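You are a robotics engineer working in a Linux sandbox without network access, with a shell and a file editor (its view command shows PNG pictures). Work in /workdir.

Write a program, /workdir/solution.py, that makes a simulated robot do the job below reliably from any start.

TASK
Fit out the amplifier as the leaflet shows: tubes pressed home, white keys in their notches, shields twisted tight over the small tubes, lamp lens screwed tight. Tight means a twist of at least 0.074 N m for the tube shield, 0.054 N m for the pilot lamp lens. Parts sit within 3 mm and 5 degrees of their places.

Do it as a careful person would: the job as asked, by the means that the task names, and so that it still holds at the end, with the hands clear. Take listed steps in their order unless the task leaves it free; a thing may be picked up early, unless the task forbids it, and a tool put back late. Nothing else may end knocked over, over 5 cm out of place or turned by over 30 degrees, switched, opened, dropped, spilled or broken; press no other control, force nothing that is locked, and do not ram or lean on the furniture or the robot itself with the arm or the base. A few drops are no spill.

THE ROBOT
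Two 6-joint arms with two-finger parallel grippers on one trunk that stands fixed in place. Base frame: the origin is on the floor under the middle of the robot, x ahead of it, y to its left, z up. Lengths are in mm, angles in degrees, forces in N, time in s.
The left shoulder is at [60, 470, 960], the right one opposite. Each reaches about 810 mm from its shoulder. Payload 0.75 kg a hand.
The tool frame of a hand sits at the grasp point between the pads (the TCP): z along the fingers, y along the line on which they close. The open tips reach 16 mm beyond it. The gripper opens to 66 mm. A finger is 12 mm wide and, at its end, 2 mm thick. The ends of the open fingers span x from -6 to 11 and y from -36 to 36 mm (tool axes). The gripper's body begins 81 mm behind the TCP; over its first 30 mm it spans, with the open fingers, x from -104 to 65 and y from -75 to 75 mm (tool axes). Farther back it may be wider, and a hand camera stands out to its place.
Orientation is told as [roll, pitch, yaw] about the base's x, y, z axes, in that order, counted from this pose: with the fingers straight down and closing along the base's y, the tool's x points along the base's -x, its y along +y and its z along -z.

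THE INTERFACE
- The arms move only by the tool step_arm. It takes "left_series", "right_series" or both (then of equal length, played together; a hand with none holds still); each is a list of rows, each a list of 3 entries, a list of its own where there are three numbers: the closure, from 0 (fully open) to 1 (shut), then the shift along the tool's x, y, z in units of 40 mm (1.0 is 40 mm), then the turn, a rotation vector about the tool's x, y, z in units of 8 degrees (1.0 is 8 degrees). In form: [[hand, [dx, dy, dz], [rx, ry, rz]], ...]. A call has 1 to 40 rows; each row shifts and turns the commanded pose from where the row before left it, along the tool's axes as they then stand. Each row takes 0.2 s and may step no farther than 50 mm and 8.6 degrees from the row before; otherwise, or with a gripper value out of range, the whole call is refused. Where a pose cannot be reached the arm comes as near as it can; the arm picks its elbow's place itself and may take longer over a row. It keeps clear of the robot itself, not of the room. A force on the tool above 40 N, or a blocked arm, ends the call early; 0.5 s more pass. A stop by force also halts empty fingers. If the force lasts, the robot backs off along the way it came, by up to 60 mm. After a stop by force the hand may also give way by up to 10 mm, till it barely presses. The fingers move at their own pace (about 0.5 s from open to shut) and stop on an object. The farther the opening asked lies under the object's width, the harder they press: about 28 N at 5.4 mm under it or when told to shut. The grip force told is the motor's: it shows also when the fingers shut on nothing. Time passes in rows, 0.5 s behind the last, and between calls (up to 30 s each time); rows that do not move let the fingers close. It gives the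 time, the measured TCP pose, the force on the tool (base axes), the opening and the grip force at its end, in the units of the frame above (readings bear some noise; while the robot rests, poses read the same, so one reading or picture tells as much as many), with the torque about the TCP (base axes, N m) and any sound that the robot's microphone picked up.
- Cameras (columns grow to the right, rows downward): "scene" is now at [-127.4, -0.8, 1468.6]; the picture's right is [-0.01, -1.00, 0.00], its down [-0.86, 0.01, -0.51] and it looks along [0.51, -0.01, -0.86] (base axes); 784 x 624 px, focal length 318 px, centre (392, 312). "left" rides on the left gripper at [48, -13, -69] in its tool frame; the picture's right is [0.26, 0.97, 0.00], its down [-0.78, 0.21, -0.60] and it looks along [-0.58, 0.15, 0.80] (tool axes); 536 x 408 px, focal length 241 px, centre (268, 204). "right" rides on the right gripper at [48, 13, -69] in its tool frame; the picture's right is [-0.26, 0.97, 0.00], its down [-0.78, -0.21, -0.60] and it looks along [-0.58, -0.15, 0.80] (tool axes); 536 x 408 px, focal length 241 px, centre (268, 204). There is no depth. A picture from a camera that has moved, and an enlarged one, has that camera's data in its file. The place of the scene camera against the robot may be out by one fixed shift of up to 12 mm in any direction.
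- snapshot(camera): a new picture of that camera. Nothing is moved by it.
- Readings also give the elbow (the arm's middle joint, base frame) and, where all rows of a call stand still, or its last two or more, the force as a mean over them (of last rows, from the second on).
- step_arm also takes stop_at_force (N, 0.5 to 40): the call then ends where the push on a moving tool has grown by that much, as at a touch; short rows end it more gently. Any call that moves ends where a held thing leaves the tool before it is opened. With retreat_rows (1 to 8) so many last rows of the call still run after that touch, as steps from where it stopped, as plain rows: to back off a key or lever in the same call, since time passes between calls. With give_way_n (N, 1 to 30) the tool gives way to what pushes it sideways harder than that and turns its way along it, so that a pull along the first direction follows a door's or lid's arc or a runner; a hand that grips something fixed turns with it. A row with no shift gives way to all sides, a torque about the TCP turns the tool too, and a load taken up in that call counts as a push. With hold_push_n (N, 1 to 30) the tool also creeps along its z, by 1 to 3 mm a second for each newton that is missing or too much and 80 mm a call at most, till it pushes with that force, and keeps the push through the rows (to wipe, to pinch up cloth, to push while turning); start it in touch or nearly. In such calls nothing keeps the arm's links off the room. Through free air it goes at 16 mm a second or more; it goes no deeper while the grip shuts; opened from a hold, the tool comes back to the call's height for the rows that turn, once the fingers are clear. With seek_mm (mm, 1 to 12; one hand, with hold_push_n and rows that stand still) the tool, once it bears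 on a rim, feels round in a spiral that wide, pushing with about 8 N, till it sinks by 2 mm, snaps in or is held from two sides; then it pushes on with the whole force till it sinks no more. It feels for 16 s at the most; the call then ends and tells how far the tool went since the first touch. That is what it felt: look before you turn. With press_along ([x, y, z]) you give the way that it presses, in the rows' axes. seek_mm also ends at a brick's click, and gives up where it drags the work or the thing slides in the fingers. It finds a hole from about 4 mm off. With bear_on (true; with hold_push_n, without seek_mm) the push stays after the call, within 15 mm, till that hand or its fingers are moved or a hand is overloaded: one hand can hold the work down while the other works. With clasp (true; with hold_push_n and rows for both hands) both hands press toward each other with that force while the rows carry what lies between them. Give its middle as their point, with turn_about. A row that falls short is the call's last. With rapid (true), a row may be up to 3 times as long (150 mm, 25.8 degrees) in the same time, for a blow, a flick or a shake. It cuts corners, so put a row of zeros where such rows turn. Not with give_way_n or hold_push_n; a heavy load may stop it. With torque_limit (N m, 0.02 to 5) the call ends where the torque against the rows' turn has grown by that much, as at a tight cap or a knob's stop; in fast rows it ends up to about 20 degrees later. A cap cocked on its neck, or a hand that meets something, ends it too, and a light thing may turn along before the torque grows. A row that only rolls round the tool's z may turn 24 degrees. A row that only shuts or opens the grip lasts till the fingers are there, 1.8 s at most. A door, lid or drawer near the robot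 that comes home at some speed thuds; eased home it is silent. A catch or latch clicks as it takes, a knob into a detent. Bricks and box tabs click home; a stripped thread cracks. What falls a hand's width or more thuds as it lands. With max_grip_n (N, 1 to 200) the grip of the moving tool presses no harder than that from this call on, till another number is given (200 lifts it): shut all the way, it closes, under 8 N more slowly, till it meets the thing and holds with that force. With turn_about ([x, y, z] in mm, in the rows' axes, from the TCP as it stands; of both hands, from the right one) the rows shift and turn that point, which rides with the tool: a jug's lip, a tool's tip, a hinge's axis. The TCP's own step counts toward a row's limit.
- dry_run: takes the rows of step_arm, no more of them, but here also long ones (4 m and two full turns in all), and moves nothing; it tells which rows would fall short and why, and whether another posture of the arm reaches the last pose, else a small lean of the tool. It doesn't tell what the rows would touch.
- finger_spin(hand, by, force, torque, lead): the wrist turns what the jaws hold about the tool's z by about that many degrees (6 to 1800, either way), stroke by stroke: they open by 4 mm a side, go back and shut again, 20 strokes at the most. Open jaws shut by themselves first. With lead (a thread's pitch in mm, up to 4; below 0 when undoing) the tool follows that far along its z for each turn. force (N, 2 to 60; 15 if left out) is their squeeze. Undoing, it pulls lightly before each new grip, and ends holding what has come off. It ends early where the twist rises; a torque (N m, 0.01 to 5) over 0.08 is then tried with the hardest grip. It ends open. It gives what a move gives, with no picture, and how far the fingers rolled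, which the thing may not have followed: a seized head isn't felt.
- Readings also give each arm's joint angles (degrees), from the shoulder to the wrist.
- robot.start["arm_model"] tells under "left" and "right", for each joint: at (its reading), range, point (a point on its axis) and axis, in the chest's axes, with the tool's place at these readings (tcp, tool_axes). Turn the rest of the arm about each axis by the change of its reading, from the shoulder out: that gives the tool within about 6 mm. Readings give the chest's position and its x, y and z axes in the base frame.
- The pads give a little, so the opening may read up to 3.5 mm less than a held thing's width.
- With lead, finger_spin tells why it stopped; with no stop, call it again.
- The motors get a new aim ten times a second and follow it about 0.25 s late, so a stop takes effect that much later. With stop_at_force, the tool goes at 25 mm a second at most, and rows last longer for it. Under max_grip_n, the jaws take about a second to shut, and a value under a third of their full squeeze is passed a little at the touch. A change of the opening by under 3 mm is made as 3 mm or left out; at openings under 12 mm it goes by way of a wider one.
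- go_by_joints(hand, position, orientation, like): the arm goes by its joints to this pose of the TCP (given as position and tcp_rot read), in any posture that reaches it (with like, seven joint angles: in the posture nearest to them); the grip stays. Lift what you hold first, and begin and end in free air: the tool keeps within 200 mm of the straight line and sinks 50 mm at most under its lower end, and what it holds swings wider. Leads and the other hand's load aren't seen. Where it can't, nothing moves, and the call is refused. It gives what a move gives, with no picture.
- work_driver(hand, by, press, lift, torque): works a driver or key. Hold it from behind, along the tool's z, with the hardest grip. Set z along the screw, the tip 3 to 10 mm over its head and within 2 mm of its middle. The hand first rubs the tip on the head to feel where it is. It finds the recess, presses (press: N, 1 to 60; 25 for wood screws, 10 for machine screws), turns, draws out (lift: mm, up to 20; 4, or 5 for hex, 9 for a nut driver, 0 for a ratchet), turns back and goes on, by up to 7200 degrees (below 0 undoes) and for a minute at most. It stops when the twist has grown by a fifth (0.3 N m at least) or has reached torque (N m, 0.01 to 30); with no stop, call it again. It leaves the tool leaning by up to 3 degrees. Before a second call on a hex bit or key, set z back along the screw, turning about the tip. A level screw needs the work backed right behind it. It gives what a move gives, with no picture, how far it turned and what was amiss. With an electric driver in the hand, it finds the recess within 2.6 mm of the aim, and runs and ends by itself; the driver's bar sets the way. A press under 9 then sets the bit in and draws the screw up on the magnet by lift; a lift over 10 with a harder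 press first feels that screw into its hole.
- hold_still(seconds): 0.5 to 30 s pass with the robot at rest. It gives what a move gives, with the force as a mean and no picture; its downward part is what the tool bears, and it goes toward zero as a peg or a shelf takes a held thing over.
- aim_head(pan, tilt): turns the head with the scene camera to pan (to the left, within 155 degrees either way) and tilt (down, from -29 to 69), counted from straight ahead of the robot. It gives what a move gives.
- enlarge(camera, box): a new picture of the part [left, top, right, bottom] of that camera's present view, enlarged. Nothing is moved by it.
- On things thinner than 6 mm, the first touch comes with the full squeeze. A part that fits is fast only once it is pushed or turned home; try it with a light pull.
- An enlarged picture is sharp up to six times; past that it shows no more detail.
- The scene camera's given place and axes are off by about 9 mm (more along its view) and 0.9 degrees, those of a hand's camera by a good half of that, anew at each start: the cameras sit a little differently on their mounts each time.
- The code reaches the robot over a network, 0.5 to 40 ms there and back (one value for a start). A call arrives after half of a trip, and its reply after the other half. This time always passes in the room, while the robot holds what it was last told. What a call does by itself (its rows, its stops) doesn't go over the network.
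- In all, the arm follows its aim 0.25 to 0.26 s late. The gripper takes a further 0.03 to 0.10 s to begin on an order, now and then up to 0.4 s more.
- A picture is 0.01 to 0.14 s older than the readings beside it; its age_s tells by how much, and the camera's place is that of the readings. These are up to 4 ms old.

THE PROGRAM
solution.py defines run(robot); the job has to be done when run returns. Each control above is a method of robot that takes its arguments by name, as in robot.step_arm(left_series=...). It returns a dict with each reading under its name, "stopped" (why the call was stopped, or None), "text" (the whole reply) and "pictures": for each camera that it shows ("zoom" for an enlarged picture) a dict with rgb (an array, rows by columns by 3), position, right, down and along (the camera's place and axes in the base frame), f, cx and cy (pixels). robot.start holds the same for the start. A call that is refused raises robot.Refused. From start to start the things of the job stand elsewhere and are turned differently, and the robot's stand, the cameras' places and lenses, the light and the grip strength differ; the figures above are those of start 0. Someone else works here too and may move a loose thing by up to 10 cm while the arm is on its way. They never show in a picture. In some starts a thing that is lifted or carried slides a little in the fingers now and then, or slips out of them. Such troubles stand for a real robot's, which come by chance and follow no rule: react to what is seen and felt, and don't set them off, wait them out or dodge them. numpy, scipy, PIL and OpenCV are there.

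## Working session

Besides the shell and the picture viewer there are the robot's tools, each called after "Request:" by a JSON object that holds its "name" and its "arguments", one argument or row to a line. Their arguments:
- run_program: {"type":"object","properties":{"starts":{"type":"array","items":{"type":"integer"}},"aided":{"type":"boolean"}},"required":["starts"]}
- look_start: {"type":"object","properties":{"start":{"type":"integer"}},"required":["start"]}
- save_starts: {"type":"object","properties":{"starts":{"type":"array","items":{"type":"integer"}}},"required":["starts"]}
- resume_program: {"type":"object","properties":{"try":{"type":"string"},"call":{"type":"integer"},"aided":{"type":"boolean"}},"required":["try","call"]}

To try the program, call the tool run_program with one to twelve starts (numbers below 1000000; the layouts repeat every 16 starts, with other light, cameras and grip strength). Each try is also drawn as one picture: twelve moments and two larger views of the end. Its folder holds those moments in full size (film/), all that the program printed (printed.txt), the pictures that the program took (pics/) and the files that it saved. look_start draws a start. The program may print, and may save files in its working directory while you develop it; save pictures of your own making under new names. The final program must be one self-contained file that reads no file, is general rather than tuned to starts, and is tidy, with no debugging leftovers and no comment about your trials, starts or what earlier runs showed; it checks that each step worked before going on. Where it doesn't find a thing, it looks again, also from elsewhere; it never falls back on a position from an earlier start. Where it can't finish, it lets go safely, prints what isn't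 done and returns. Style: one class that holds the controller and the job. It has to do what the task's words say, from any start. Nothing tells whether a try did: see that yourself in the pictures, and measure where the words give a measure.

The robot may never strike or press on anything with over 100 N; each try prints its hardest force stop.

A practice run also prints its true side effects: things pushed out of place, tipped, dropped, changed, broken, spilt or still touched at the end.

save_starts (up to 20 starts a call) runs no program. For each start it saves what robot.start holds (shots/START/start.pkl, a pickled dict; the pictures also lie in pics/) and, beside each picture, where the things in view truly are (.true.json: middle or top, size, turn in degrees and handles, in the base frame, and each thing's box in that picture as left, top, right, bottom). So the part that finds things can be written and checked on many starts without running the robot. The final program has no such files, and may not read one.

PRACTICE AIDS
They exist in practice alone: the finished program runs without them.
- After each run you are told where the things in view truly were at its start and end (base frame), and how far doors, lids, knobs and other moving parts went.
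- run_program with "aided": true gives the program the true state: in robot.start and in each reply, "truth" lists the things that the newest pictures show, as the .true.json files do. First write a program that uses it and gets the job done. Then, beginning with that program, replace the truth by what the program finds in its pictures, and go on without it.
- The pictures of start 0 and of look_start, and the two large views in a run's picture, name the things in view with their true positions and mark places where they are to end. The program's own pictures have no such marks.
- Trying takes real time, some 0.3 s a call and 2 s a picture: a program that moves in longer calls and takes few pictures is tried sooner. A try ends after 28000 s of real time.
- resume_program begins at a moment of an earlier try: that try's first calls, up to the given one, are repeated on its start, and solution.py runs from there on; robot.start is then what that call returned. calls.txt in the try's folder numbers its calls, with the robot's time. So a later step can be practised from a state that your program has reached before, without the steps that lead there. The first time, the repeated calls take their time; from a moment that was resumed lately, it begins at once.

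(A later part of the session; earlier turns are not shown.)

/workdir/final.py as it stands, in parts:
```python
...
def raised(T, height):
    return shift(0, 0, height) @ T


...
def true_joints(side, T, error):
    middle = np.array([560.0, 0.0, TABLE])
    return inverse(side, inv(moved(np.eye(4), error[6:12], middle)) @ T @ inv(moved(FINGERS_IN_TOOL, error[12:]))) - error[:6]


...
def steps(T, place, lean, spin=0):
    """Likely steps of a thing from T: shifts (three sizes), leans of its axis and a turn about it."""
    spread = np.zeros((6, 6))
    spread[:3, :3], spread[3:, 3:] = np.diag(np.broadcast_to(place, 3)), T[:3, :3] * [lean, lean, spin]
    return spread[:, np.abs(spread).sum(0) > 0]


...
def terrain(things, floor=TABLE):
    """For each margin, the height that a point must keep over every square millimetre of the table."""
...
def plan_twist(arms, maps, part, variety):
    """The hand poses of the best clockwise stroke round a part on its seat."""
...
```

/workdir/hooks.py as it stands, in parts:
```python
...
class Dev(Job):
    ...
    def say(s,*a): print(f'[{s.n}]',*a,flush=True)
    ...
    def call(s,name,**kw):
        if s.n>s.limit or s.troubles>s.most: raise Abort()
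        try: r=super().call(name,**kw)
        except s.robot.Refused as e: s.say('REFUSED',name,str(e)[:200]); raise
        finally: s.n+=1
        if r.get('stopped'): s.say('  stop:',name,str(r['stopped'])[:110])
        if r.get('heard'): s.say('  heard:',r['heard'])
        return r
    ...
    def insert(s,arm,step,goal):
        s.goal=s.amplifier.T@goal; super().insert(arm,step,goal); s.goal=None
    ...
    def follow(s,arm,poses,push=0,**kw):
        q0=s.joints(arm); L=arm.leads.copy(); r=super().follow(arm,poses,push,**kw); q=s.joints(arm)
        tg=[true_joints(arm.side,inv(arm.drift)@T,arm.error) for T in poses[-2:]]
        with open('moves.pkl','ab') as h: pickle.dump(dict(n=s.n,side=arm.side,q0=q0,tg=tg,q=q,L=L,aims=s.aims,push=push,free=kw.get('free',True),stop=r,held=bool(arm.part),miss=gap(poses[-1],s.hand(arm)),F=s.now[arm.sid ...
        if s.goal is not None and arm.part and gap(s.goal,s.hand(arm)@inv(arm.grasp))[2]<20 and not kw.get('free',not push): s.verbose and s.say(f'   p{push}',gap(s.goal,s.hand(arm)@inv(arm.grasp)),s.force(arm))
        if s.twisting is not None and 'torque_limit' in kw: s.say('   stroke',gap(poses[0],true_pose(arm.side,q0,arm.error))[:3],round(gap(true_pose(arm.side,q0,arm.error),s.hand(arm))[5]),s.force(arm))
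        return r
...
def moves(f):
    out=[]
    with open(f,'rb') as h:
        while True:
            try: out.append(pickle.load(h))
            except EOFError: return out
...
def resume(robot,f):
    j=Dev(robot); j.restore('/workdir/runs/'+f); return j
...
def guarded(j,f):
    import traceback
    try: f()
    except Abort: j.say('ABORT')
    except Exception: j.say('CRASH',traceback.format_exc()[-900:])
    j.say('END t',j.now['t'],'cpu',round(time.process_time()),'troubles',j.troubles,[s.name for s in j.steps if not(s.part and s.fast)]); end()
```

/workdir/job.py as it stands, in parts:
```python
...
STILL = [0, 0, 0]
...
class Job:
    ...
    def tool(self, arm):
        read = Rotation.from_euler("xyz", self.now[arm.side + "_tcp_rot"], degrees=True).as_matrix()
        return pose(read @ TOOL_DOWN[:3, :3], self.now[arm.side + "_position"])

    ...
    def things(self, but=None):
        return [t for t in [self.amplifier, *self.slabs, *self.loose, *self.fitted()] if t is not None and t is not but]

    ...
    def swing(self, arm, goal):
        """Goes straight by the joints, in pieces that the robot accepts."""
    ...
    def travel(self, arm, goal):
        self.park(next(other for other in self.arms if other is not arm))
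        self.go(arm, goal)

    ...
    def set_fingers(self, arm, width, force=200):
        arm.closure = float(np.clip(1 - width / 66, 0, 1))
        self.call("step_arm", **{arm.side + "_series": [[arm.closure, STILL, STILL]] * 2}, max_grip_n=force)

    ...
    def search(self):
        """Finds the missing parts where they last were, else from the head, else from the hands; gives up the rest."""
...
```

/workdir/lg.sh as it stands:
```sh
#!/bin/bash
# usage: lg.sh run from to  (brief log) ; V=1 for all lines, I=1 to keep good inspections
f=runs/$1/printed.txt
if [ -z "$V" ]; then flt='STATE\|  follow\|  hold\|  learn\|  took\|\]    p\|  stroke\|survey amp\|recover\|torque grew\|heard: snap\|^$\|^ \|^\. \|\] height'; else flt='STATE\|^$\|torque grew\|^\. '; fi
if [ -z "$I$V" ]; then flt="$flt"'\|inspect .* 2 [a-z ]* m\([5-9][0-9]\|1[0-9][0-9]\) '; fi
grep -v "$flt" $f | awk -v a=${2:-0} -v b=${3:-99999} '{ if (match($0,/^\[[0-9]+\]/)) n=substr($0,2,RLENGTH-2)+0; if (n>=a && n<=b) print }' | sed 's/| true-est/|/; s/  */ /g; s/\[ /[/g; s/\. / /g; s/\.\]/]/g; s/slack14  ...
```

View /workdir/tmp/m.png

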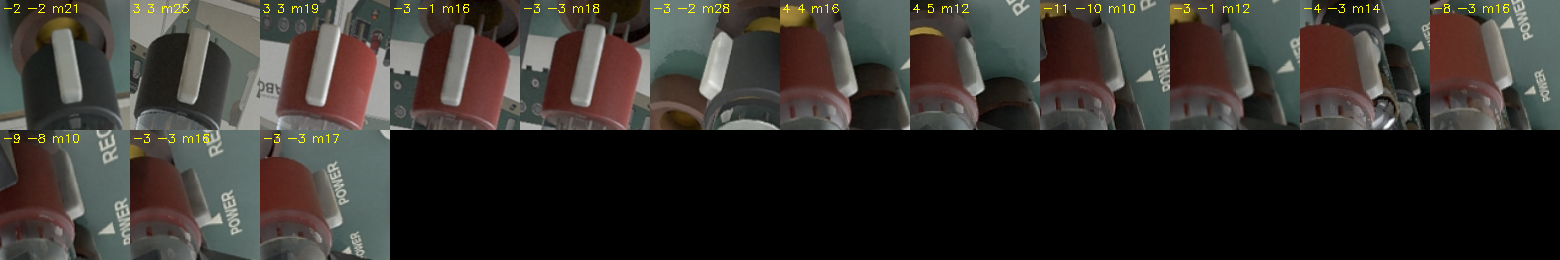

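```bash
cd /workdir && for r in 24 31; do n=$(grep -B1 "no free way" runs/045_start$r/printed.txt | head -1 | sed 's/\[\([0-9]*\)\].*/\1/'); V=1 W=150 ./lg.sh 045_start$r $((n-25)) $((n+25)); echo; done;  V=1 W=150 ./lg.sh 045_start38 | grep -B4 -A4 "met something"
```

```text
[753] stroke [0.2 -0.3 1.4] -23 F[-2 -0.3 -1.3] M[0.17, -0.17, -0.15] w25.6 g24.5
[754] turned 112 True
[756] take shield right cost 6/8 depth4 beta50 -> seat
[764] follow m0.73/104 [1.9 -0.4 0.1] | [1 -0.5 -0.5] tilt 90/89
[766] follow m0.68/102 [-0.1 0.1 0.3] | [1.1 -0.6 -0.8] tilt 90/89
[771] took F[-2 -0.7 1.2] M[0.0, 0.05, -0.02] w26.0 g32.6 [0.8 0 -0.5 -0.3 -0 -0.1]
[772] REFUSED go_by_joints it found no way there; nothing moved
Trouble: no free way for the arm
[773] recover
[780] hold 32 33 33 [-0 -0.6 -0.2 -1.6 0.1 -0 ] | [-0.3 -0.9 -0.3] tilt 1/1
[791] survey amp [626.3 -65.7] 1.0 [array([589., 250]), array([594., -346])]

[303] follow m0.45/222 [-0.4 -0.3 0.1] | [1.3 1.8 0.2] tilt 0/0 key-1
[307] took F[0.3 0.2 -1.5] M[0.0, 0.09, -0.01] w27.5 g32.1 [-1.1 0 -0.9 0.1 0.5 -0.1]
[314] hold 49 49 49 20 [-0.9 -0.5 0.3 -0.4 0.1 -2.5] | [-0.5 -0.2 0.6] tilt 1/2 key1
[314] learn left m0.96 n2 None
[316] hold 46 48 36 21 [-0.2 0.3 0 0.5 0.2 1 ] | [-0.8 -0.6 0 ] tilt 0/1 key0
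[316] learn left m0.56 n165 [0.4 -0.3 0.2 0.1 -0 -0.1]
[323] p0 [-0.1 -1.1 4.9 -0 -0.1 -0.2] F[-6.8 6.9 0.9] M[0.05, -0.04, -0.05] w27.5 g32.5
[324] p8 [-0.2 -1.1 4.9 -0 -0.1 -0.2] F[-2.1 0.9 13.5] M[0.16, -0.04, 0.1] w27.5 g33.0
[325] heard: snap
[325] p6 [-1.2 -0.5 0.4 0.1 0.5 1.8] F[-5.1 7.3 5.7] M[-0.21, -0.17, -0.47] w27.5 g33.1
[326] p0 [-1.3 -0.5 0.3 0.2 0.6 1.9] F[4.3 -5.3 -0.6] M[0.01, 0.02, -0.03] w27.5 g33.5
[328] slide left cost 17 [-24.8 -14.3 0 ]
Trouble: no free way for the arm
[329] recover
[336] survey amp [570.7 43.9] -0.2 [array([550., 354]), array([541., -256])]
[336] slide left cost 18 [-24.8 -14.3 0 ]
[341] follow m0.72/180 [0.9 -0.1 -0.4] | [-0.8 -0.3 -0.1] tilt 0/1
[343] follow m0.70/82 [-0.1 -0.3 0 ] | [-0.7 -0.1 -0.1] tilt 0/1

[602] inspect [625 147 749] 2 small m66 l32 [626 146 747] tilt92 | [2.1 -0.4 2.8] tilt 90/92
[602] take small left cost 27/50 depth15 beta90 cam^ slack5 -> lie
[610] follow m0.40/185 [-0.1 -0.2 0.2] | [2.2 -0.1 2.6] tilt 90/92
[612] follow m0.35/188 [-0.3 -0.2 -0 ] | [2.5 0.1 2.6] tilt 90/92
Trouble: the hand met something on its way down
[618] recover
[626] survey amp [571.9 -64.5] 0.3 [array([537., 254]), array([553., -354])]
[626] take small left cost 38/41 depth15 beta90 slack5 -> seat
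[632] follow m0.42/197 [7.9 -1.4 0.1] | [2.6 -1.5 2.6] tilt 90/90
[634] follow m0.32/179 [0.1 -0.4 0.1] | [2.5 -1 2.4] tilt 90/90
Trouble: the hand met something on its way down
[644] recover
[653] survey amp [571.9 -64.5] 0.3 [array([537., 254]), array([553., -354])]
[653] take small left cost 32/34 depth15 beta90 slack5 -> seat
[659] follow m0.45/197 [6.5 -1.5 -0.1] | [2 -1.5 2.5] tilt 90/90
```

```bash
cd /workdir && cat > tl.py <<'E'
import re,sys,glob
for d in sorted(sum((glob.glob(f'runs/{r}*') for r in sys.argv[1:]),[])):
    on=False; s=''
    for l in open(d+'/printed.txt'):
        if 'tighten pilot' in l: on=True; s+=' <'+' '.join(l.split()[-3:])+'>'
        if 'seek' in l: s+=' seek'+re.sub(r'\s+',' ',l.split('seek')[1])[:22]
        if 'height pilot' in l: s+=' h'+l.split()[5]
        if on and 'torque grew' in l: s+=' *'
        m=re.search(r'stroke \[(.*?)\] (-?\d+) .* w([\d.]+)',l)
        if on and m: s+=('' if s[-1]=='*' else ' ')+f'{-int(m[2])}'
        if on and 'turned' in l: s+=' ='+l.split()[-2]; on=False
    print(d[5:],s)
E
./py tl.py 045 042; ./py -c "
import cv2,glob
for f in glob.glob('runs/045_*/o0010_survey.jpg'): print(cv2.imread(f).shape,end=' ')"; n=$(grep "tighten pilot" runs/045_start27/printed.txt | head -1 | sed 's/\[\([0-9]*\)\].*/\1/'); V=1 W=150 ./lg.sh 045_start27 $((n-45)) $((n+110))
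```

```text
042_start16  seek 12 [ 1.8 -0.2 3.8 -0. h3.8 <right 120 tilt10> 120 120 120 120 120 120 120 120 120 *35 *38 =1153 h0.6 h0.6 h-0.2
042_start17  seek 10 [-1.8 0.7 1.3 -1.2 seek 10 [ 4.8 12. 4.8 0.9  hNone
042_start18  seek 6 [ 0.2 1.5 2.3 0.3 - h3.0 <right 120 tilt10> 120 120 120 120 120 120 120 120 =959 h0.6 <right 120 tilt10> 120 *17 *3 =1099 h1.3 h0.1
042_start19  seek 9 [ 1.3 3. 0.7 0.7 -0 h2.7 <right 110 tilt30> 110 110 110 110 110 110 110 110 110 *80 *3 =1073 h0.0
042_start20  seek 8 [ 2.6 4. -0.4 0.4 0 h3.4 <right 110 tilt30> 110 110 110 110 110 110 110 110 110 *80 *1 =1072 h-0.4
042_start22  seek 16 [ 2. 0.7 1.3 -0.6  h3.4 <right 120 tilt10> 120 120 120 120 120 120 120 120 120 *53 *6 =1139 h0.8
042_start23  seek 6 [ 0.8 -0.7 2.6 -0.2 h2.7 <right 120 tilt10> 120 120 120 120 120 120 120 120 120 *32 *2 =1113 h0.5
042_start29  seek 9 [ 5.1 1.2 -3.8 -0.  h2.9 <right 120 tilt10> 120 120 120 120 120 120 120 120 120 *22 *23 =1124 h0.2
045_start24  seek 18 [ 0.5 0.5 1.8 -0.2 h4.0 <right 120 tilt20> 120 120 120 120 120 120 119 119 120 120 *2 121 *1 *42 =1364 h0.0
045_start25  seek 7 [ 3.4 -0.1 0.8 -0.3 seek 11 [ 0.2 1.1 2.1 0.6  h2.6 <right 120 tilt10> 120 120 120 120 120 120 120 120 120 *34 *26 =1139 h-0.5
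045_start26  seek 9 [ 0.6 0.8 2.3 0.3 - h2.2 <right 120 tilt10> 120 120 120 120 120 120 120 120 *111 *15 =1085 h0.7
045_start27  seek 11 [ 1.3 1.7 1.8 0.6  h3.5 <right 120 tilt10> 120 120 120 120 120 119 120 120 120 120 120 120 120 120 *97 =1774 h-1.7 <right 120 tilt10> *13 *13 =1800 h0.2
045_start28  seek 12 [-0.1 -0.3 1.2 -0. h4.0 <right 120 tilt10> 120 120 120 120 120 120 120 120 120 *29 *29 =1138 h0.7
045_start30 
045_start31  seek 6 [ 5.3 3.7 -3. 0.5 - seek 9 [ 2.5 2.1 -0.1 -0.  h2.9 <right 120 tilt30> 120 121 120 121 120 120 121 121 120 *11 *12 =1107 h0.7
045_start33  seek 12 [ 1.2 0.4 1.6 0. - h2.5 <right 120 tilt10> 120 120 120 120 120 120 120 120 120 *36 *21 =1138 h-0.2
045_start38  seek 8 [ 2.7 -0.6 3.7 -0.3 h3.9 <right 120 tilt10> 120 120 120 120 120 120 120 120 *120 *50 =1129 h-1.1
045_start39  seek 8 [ 0.9 -0.2 2.4 0. - h3.3 <right 120 tilt10> 120 120 120 120 120 120 120 120 *118 *46 =1123 h0.3
(624, 1562, 3) (624, 1564, 3) (624, 1565, 3) (624, 1564, 3) (624, 1563, 3) (624, 1563, 3) (624, 1565, 3) (624, 1562, 3) [743] stroke [-0.3 -1 -2.2] -8 F[-2 -1.8 0.4] M[0.03, -0.04, -0.09] w25.5 g27.8
[744] turned 110 True
[746] take lens right cost 4/5 depth2 beta20 -> seat
[752] follow m0.38/129 [0.8 -1 0 ] | [-0.4 0.9 1.6] tilt 0/2
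[754] follow m0.41/122 [-0.1 1 -0 ] | [-0.3 -0.1 1.7] tilt 0/3
[761] took F[-4.4 -1.5 -0.1] M[-0.02, 0.02, 0.01] w16.8 g28.1 [0 0 -0.7 -0.1 0.3 0.2]
[766] hold 32 31 33 [0.2 -0.3 0.2 0.8 -0.1 -0 ] | [-1.4 -1.1 2.1] tilt 2/2
[766] learn right m0.65 n197 [0.3 0.1 -0.6 0.1 -0.1 0 ]
[768] hold 29 27 30 [-0 0.4 0.1 0.6 -0.1 0 ] | [-1.7 -1.1 1.7] tilt 2/1
[768] learn right m0.52 n151 [0.6 0.4 -0.3 -0 0.2 0 ]
[772] p0 [-0.1 -0.7 6.3 -0.2 0.1 0 ] F[-0.3 -0.7 -0.9] M[0.03, -0.03, -0.01] w16.8 g27.7
[773] stop: step_arm stopped in row 2 (right hand): it sank and bears again, or is held from two sides; the commanded pose is now t
[773] seek 11 [1.3 1.7 1.8 0.6 -1.7 -0.9]
[774] hold 37 29 29 [0.2 0 -0.2 -0.2 0 -0 ] | [-1.3 -1.7 1.6] tilt 0/2
[780] height pilot lamp lens 3.5 m0.57/129 | [0.2 -0.2 -0.3] tilt 0/1
[785] tighten pilot lamp lens right 120 tilt10
[787] stroke [-1.2 0.2 -3.3] -120 F[1.5 0.5 -1.2] M[0.08, -0.11, 0.04] w17.7 g27.7
[791] stroke [-0.2 -0 2.5] -120 F[-0.6 -0.2 -1.5] M[-0.09, -0.17, 0.03] w16.8 g27.4
[798] stroke [0.1 0.3 1.5] -120 F[2.6 4.5 0.8] M[-0.01, 0.06, 0.01] w17.7 g27.4
[804] stroke [-0.4 0 -0.1] -120 F[11 8.8 -1.6] M[0.04, -0.03, -0.05] w17.2 g28.0
[814] stroke [-2.7 -0.7 -1.1] -120 F[14.5 13.6 0 ] M[-0.01, 0.17, -0.02] w16.8 g28.2
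[824] stroke [-3.1 -1.2 -2 ] -119 F[19.5 17.2 0.3] M[0.0, 0.16, 0.02] w17.9 g27.8
[834] stroke [-3.1 -1 -1.2] -120 F[12.2 12.2 -5.3] M[0.18, -0.18, 0.08] w16.8 g27.4
[844] stroke [-2.7 -0.9 -2.8] -120 F[16 15.9 -0.5] M[0.17, 0.01, -0.01] w17.7 g28.4
[854] stroke [-2.1 -0.4 -0.5] -120 F[11.2 12.7 -3.1] M[0.15, -0.11, 0.04] w17.7 g27.9
[864] stroke [-3.4 -1.1 -2.4] -120 F[14.4 15.1 -0.2] M[0.08, -0.01, -0.06] w16.8 g28.3
[874] stroke [-4.1 -1.4 -0.7] -120 F[16.1 16 1 ] M[0.05, 0.05, 0.02] w16.8 g28.0
[884] stroke [-1.2 -0.3 0.5] -120 F[8.5 11.1 -2 ] M[0.16, -0.15, 0.04] w16.8 g28.6
[894] stroke [-2 -0.7 -0.4] -120 F[15.3 17.4 -0.3] M[0.11, 0.03, -0.02] w16.8 g28.1
```

```bash
cd /workdir && cat > tmp/mv.py <<'E'
from hooks import *
np.set_printoptions(precision=2)
for m in moves(f'runs/{sys.argv[1]}/moves.pkl'):
    if int(sys.argv[2])<=m['n']<=int(sys.argv[3]):
        print(m['n'],'F' if m['free'] else '-','go',(m['tg'][-1]-m['q0'])[:3],'err',(m['q']-m['tg'][-1])[:3],'aim',(m['aims'][-2]-m['tg'][-1])[:3],'L',m['L'][:,1:3].ravel(),'miss',m['miss'][:3].round(1),np.round(m['F']))
E
./py tmp/mv.py 045_start27 783 826 | sed 's/  */ /g; s/\[ /[/g'
```

```text
784 F go [0.1 4.72 2.99] err [-0.01 0.27 -0.01] aim [0.1 -0.15 0.25] L [0.1 0.05 -0.35 0.05] miss [-0. -0.4 -2.4] [2. 2. -2.]
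785 - go [0.01 1.97 1.1 ] err [0.05 0.36 -0.01] aim [0.02 -0.22 0.25] L [0.03 0.05 -0.35 0.05] miss [-0.6 -0.6 -3.2] [1. 1. -1.]
787 - go [1.45 10.1 -19.85] err [0.01 0.03 0.04] aim [-0.14 -0.27 -0.75] L [0.03 0.05 -0.35 0.05] miss [0.2 1. -0.6] [2. 0. -1.]
789 - go [-1.6 -10.51 19.79] err [-0.07 -0.39 0.28] aim [-0.14 -3.05 0.25] L [0.03 0.05 -0.35 0.05] miss [0.3 -0.8 2.2] [1. 1. -0.]
791 - go [1.57 10.86 -20.05] err [0.01 -0.37 0.25] aim [-0.14 -0.27 -0.75] L [0.03 0.05 -0.35 0.05] miss [0.3 0.1 2.1] [-1. -0. -2.]
793 - go [-1.6 -10.13 19.67] err [-0.09 -0.69 0.57] aim [-0.14 -3.05 0.25] L [0.03 0.05 -0.35 0.05] miss [-0.4 -1.1 3.4] [-1. 0. -1.]
794 F go [0.09 0.69 -0.57] err [-0.07 -0.39 0.54] aim [0.1 -0.22 -0.75] L [0.03 0.05 -0.35 0.05] miss [-1.2 -2.3 0.8] [-1. -1. -1.]
795 F go [0.07 0.39 -0.54] err [-0.07 -0.39 0.51] aim [0.12 -0.12 -0.83] L [0.13 0.05 -0.35 -0.03] miss [-1.6 -2. 0.9] [-0. -0. -1.]
796 F go [0.07 0.39 -0.51] err [-0.11 -0.2 0.08] aim [0.13 -0.03 -0.91] L [0.23 0.05 -0.35 -0.11] miss [0.9 -0.6 1.5] [1. 1. -2.]
798 - go [1.59 10.72 -20.03] err [-0.01 -0.28 0.3 ] aim [-0.14 -0.02 -0.92] L [0.28 0.05 -0.35 -0.12] miss [0.3 -0.2 1.1] [3. 4. 1.]
800 - go [-1.58 -10.17 19.42] err [0.02 -0.78 0.91] aim [-0.14 -3.05 0.25] L [0.28 0.05 -0.35 -0.12] miss [-2.5 -2.2 2.5] [-4. -3. 0.]
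801 F go [-0.02 0.78 -0.91] err [-0.18 -0.36 0.34] aim [-0.14 0.03 -0.92] L [0.28 0.05 -0.35 -0.12] miss [-0.2 -2.5 1.5] [-3. -3. -0.]
802 F go [0.18 0.36 -0.34] err [-0.16 -0.05 0.11] aim [0.15 0.12 -0.97] L [0.37 0.05 -0.35 -0.17] miss [0.8 -1.3 -0. ] [2. 2. -1.]
804 - go [1.55 10.54 -20. ] err [-0.02 -0.44 0.84] aim [-0.1 0.08 -0.99] L [0.38 0.05 -0.35 -0.19] miss [0.2 0.5 -0.3] [11. 9. -2.]
806 - go [-1.56 -9.99 18.7 ] err [-0.1 -0.86 1.02] aim [-0.1 -3.05 0.25] L [0.38 0.05 -0.35 -0.19] miss [-1.6 -2.9 2.7] [-3. -2. -0.]
807 F go [0.1 0.86 -1.02] err [-0.11 -0.33 0.69] aim [0.19 0.13 -0.99] L [0.38 0.05 -0.35 -0.19] miss [-1.7 -2.8 -0.5] [-0. -1. -2.]
808 F go [0.11 0.33 -0.69] err [-0.1 -0.17 0.43] aim [0.21 0.21 -1.09] L [0.47 0.05 -0.35 -0.29] miss [-1.4 -2.2 -0.7] [2. 1. -2.]
809 F go [0.1 0.17 -0.43] err [0.02 -0.16 0.43] aim [0.23 0.25 -1.16] L [0.51 0.05 -0.35 -0.36] miss [-1.6 -1.6 -0.7] [3. 2. -1.]
810 F go [-0.02 0.16 -0.43] err [-0.11 -0.15 0.88] aim [-0.1 0.29 -1.22] L [0.55 0.05 -0.35 -0.42] miss [-1.9 -3.3 -2.8] [4. 3. -1.]
811 F go [0.11 0.15 -0.88] err [-0.1 -0.18 0.77] aim [0.22 0.33 -1.35] L [0.59 0.05 -0.35 -0.55] miss [-2.1 -2.9 -2.2] [2. 2. -1.]
812 F go [0.1 0.18 -0.77] err [0.08 -0.21 0.62] aim [0.24 0.35 -1.4 ] L [0.6 0.05 -0.35 -0.6 ] miss [-2.5 -1.1 -1.1] [4. 2. -1.]
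814 - go [1.46 10.68 -20.47] err [0.17 -0.46 1.06] aim [-0.08 0.3 -1.4 ] L [0.6 0.05 -0.35 -0.6 ] miss [0.3 2.5 -1.3] [14. 14. 0.]
816 - go [-1.32 -9.99 18.02] err [-0.22 -0.99 1.23] aim [-0.08 -3.05 0.25] L [0.6 0.05 -0.35 -0.6 ] miss [-1.1 -3.6 3. ] [-4. -2. 0.]
817 F go [0.22 0.99 -1.23] err [-0.23 -0.2 0.42] aim [0.23 0.35 -1.4 ] L [0.6 0.05 -0.35 -0.6 ] miss [0.1 -3.2 -0.3] [3. 3. -1.]
818 F go [0.23 0.2 -0.42] err [-0.22 -0.12 0.3 ] aim [0.27 0.35 -1.4 ] L [0.6 0.05 -0.35 -0.6 ] miss [0.8 -2.5 -0.3] [3. 2. -1.]
819 F go [0.22 0.12 -0.3 ] err [-0.22 0.11 0.06] aim [0.32 0.35 -1.4 ] L [0.6 0.05 -0.35 -0.6 ] miss [0.2 -2.9 -1.4] [4. 4. -1.]
820 F go [0.22 -0.11 -0.06] err [-0.14 -1.06 0.39] aim [0.36 -3.05 -1.4 ] L [0.57 0.05 -0.35 -0.6 ] miss [1.8 -0.4 7.7] [3. 2. 1.]
821 F go [0.14 1.06 -0.39] err [-0.08 -0.19 0.78] aim [0.39 0.32 -1.4 ] L [0.57 0.05 -0.09 -0.6 ] miss [-1.8 -2.8 -2. ] [5. 3. -1.]
822 F go [0.08 0.19 -0.78] err [-0.09 -0.18 0.78] aim [0.4 0.35 -1.4 ] L [0.6 0.05 -0.09 -0.6 ] miss [-1.8 -2.3 -2.1] [2. 2. -1.]
824 - go [1.51 10.67 -20.63] err [0.23 -0.61 1.43] aim [-0.08 0.3 -1.4 ] L [0.6 0.05 -0.09 -0.6 ] miss [0.2 3.4 -1.8] [20. 17. 0.]
826 - go [-1.5 -9.8 17.91] err [-0.27 -0.94 1.48] aim [-0.08 -2.78 0.25] L [0.6 0.05 -0.09 -0.6 ] miss [-1.6 -5.1 1.3] [-2. -1. -1.]
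```

```bash
cd /workdir && ls runs/045_start27/state_7[5-9]* && cat > solution.py <<'E'
import sys; sys.path.insert(0,'/workdir')
from hooks import *
def run(robot):
    j=resume(robot,'045_start27/state_776.pkl')
    def go():
        arm=j.arms[1]; step=j.steps[9]
        move=plan_twist(j.arms,terrain(j.things(step.part)),step.part,0); stroke=raised(move.stroke,60)
        q=true_joints('right',stroke[0],arm.error)
        def show(tag): j.say(tag,gap(arm.aim,j.tool(arm)).round(1))
        def anchor():
            j.swing(arm,q+[0,-2,0,0,0,0]); j.swing(arm,q); j.call('hold_still',seconds=.5)
        def probe(tag):
            for d in ([0,0,.5],[0,0,-.5]): j.call('step_arm',right_series=[[arm.closure,d,STILL]]+[[arm.closure,STILL,STILL]]*2)
            show(tag)
        j.travel(arm,q); probe('start')
        for k in range(6):
            j.follow(arm,stroke[1:],free=False); j.follow(arm,stroke[::-1],free=False)
            if k%2: probe('strokes')
        anchor(); probe('start')
        for k in range(6):
            j.follow(arm,stroke[1:],free=False,torque_limit=1); j.follow(arm,stroke[::-1],free=False)
            if k%2: probe('strokes+limit')
        anchor(); probe('start')
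        for k in range(6):
            j.set_fingers(arm,0,28); j.set_fingers(arm,28)
            if k%2: probe('fingers')
        anchor(); probe('start')
        for k in range(3):
            for _ in range(2):
                j.call('step_arm',right_series=[[arm.closure,[.1,0,0],[0,0,1]]]*4); j.call('step_arm',right_series=[[arm.closure,[-.1,0,0],[0,0,-1]]]*4)
            probe('raw')
    guarded(j,go)
E
```

```text
runs/045_start27/state_776.pkl
```

```bash
cd /workdir && ls && cat solution.py && wc -l geo.py parts.py plan.py job.py hooks.py final.py
```

```text
__pycache__
ba.py
ba2.py
bench.py
build.py
collect.py
ctl.py
data.py
dev.py
ds.py
ed.py
exp.py
final.py
gba.py
geo.py
gt.py
hooks.py
job.py
kin.py
lg.sh
m.py
mont.py
mot.py
old
parts.py
pics
plan.py
plt.py
py
rect.py
runs
selfcal.py
shots
show2.py
showlog.py
solution.py
start0
stub.py
sv.py
t1.py
t1b.py
t2.py
t3.py
t4.py
t5.py
t6.py
t7.py
thold.py
thold2.py
tin.py
tkey2.py
tkey3.py
tkey4.py
tl.py
tmap.py
tmp
tplan.py
tsv.py
tsv2.py
vis.py
import sys; sys.path.insert(0,'/workdir')
from hooks import *
def run(robot):
    j=resume(robot,'045_start27/state_776.pkl')
    def go():
        arm=j.arms[1]; step=j.steps[9]
        move=plan_twist(j.arms,terrain(j.things(step.part)),step.part,0); stroke=raised(move.stroke,60)
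        q=true_joints('right',stroke[0],arm.error)
        def show(tag): j.say(tag,gap(arm.aim,j.tool(arm)).round(1))
        def anchor():
            j.swing(arm,q+[0,-2,0,0,0,0]); j.swing(arm,q); j.call('hold_still',seconds=.5)
        def probe(tag):
            for d in ([0,0,.5],[0,0,-.5]): j.call('step_arm',right_series=[[arm.closure,d,STILL]]+[[arm.closure,STILL,STILL]]*2)
            show(tag)
        j.travel(arm,q); probe('start')
        for k in range(6):
            j.follow(arm,stroke[1:],free=False); j.follow(arm,stroke[::-1],free=False)
            if k%2: probe('strokes')
        anchor(); probe('start')
        for k in range(6):
            j.follow(arm,stroke[1:],free=False,torque_limit=1); j.follow(arm,stroke[::-1],free=False)
            if k%2: probe('strokes+limit')
        anchor(); probe('start')
        for k in range(6):
            j.set_fingers(arm,0,28); j.set_fingers(arm,28)
            if k%2: probe('fingers')
        anchor(); probe('start')
        for k in range(3):
            for _ in range(2):
                j.call('step_arm',right_series=[[arm.closure,[.1,0,0],[0,0,1]]]*4); j.call('step_arm',right_series=[[arm.closure,[-.1,0,0],[0,0,-1]]]*4)
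            probe('raw')
    guarded(j,go)
   386 geo.py
   348 parts.py
   293 plan.py
   759 job.py
   140 hooks.py
  1788 final.py
  3714 total
```

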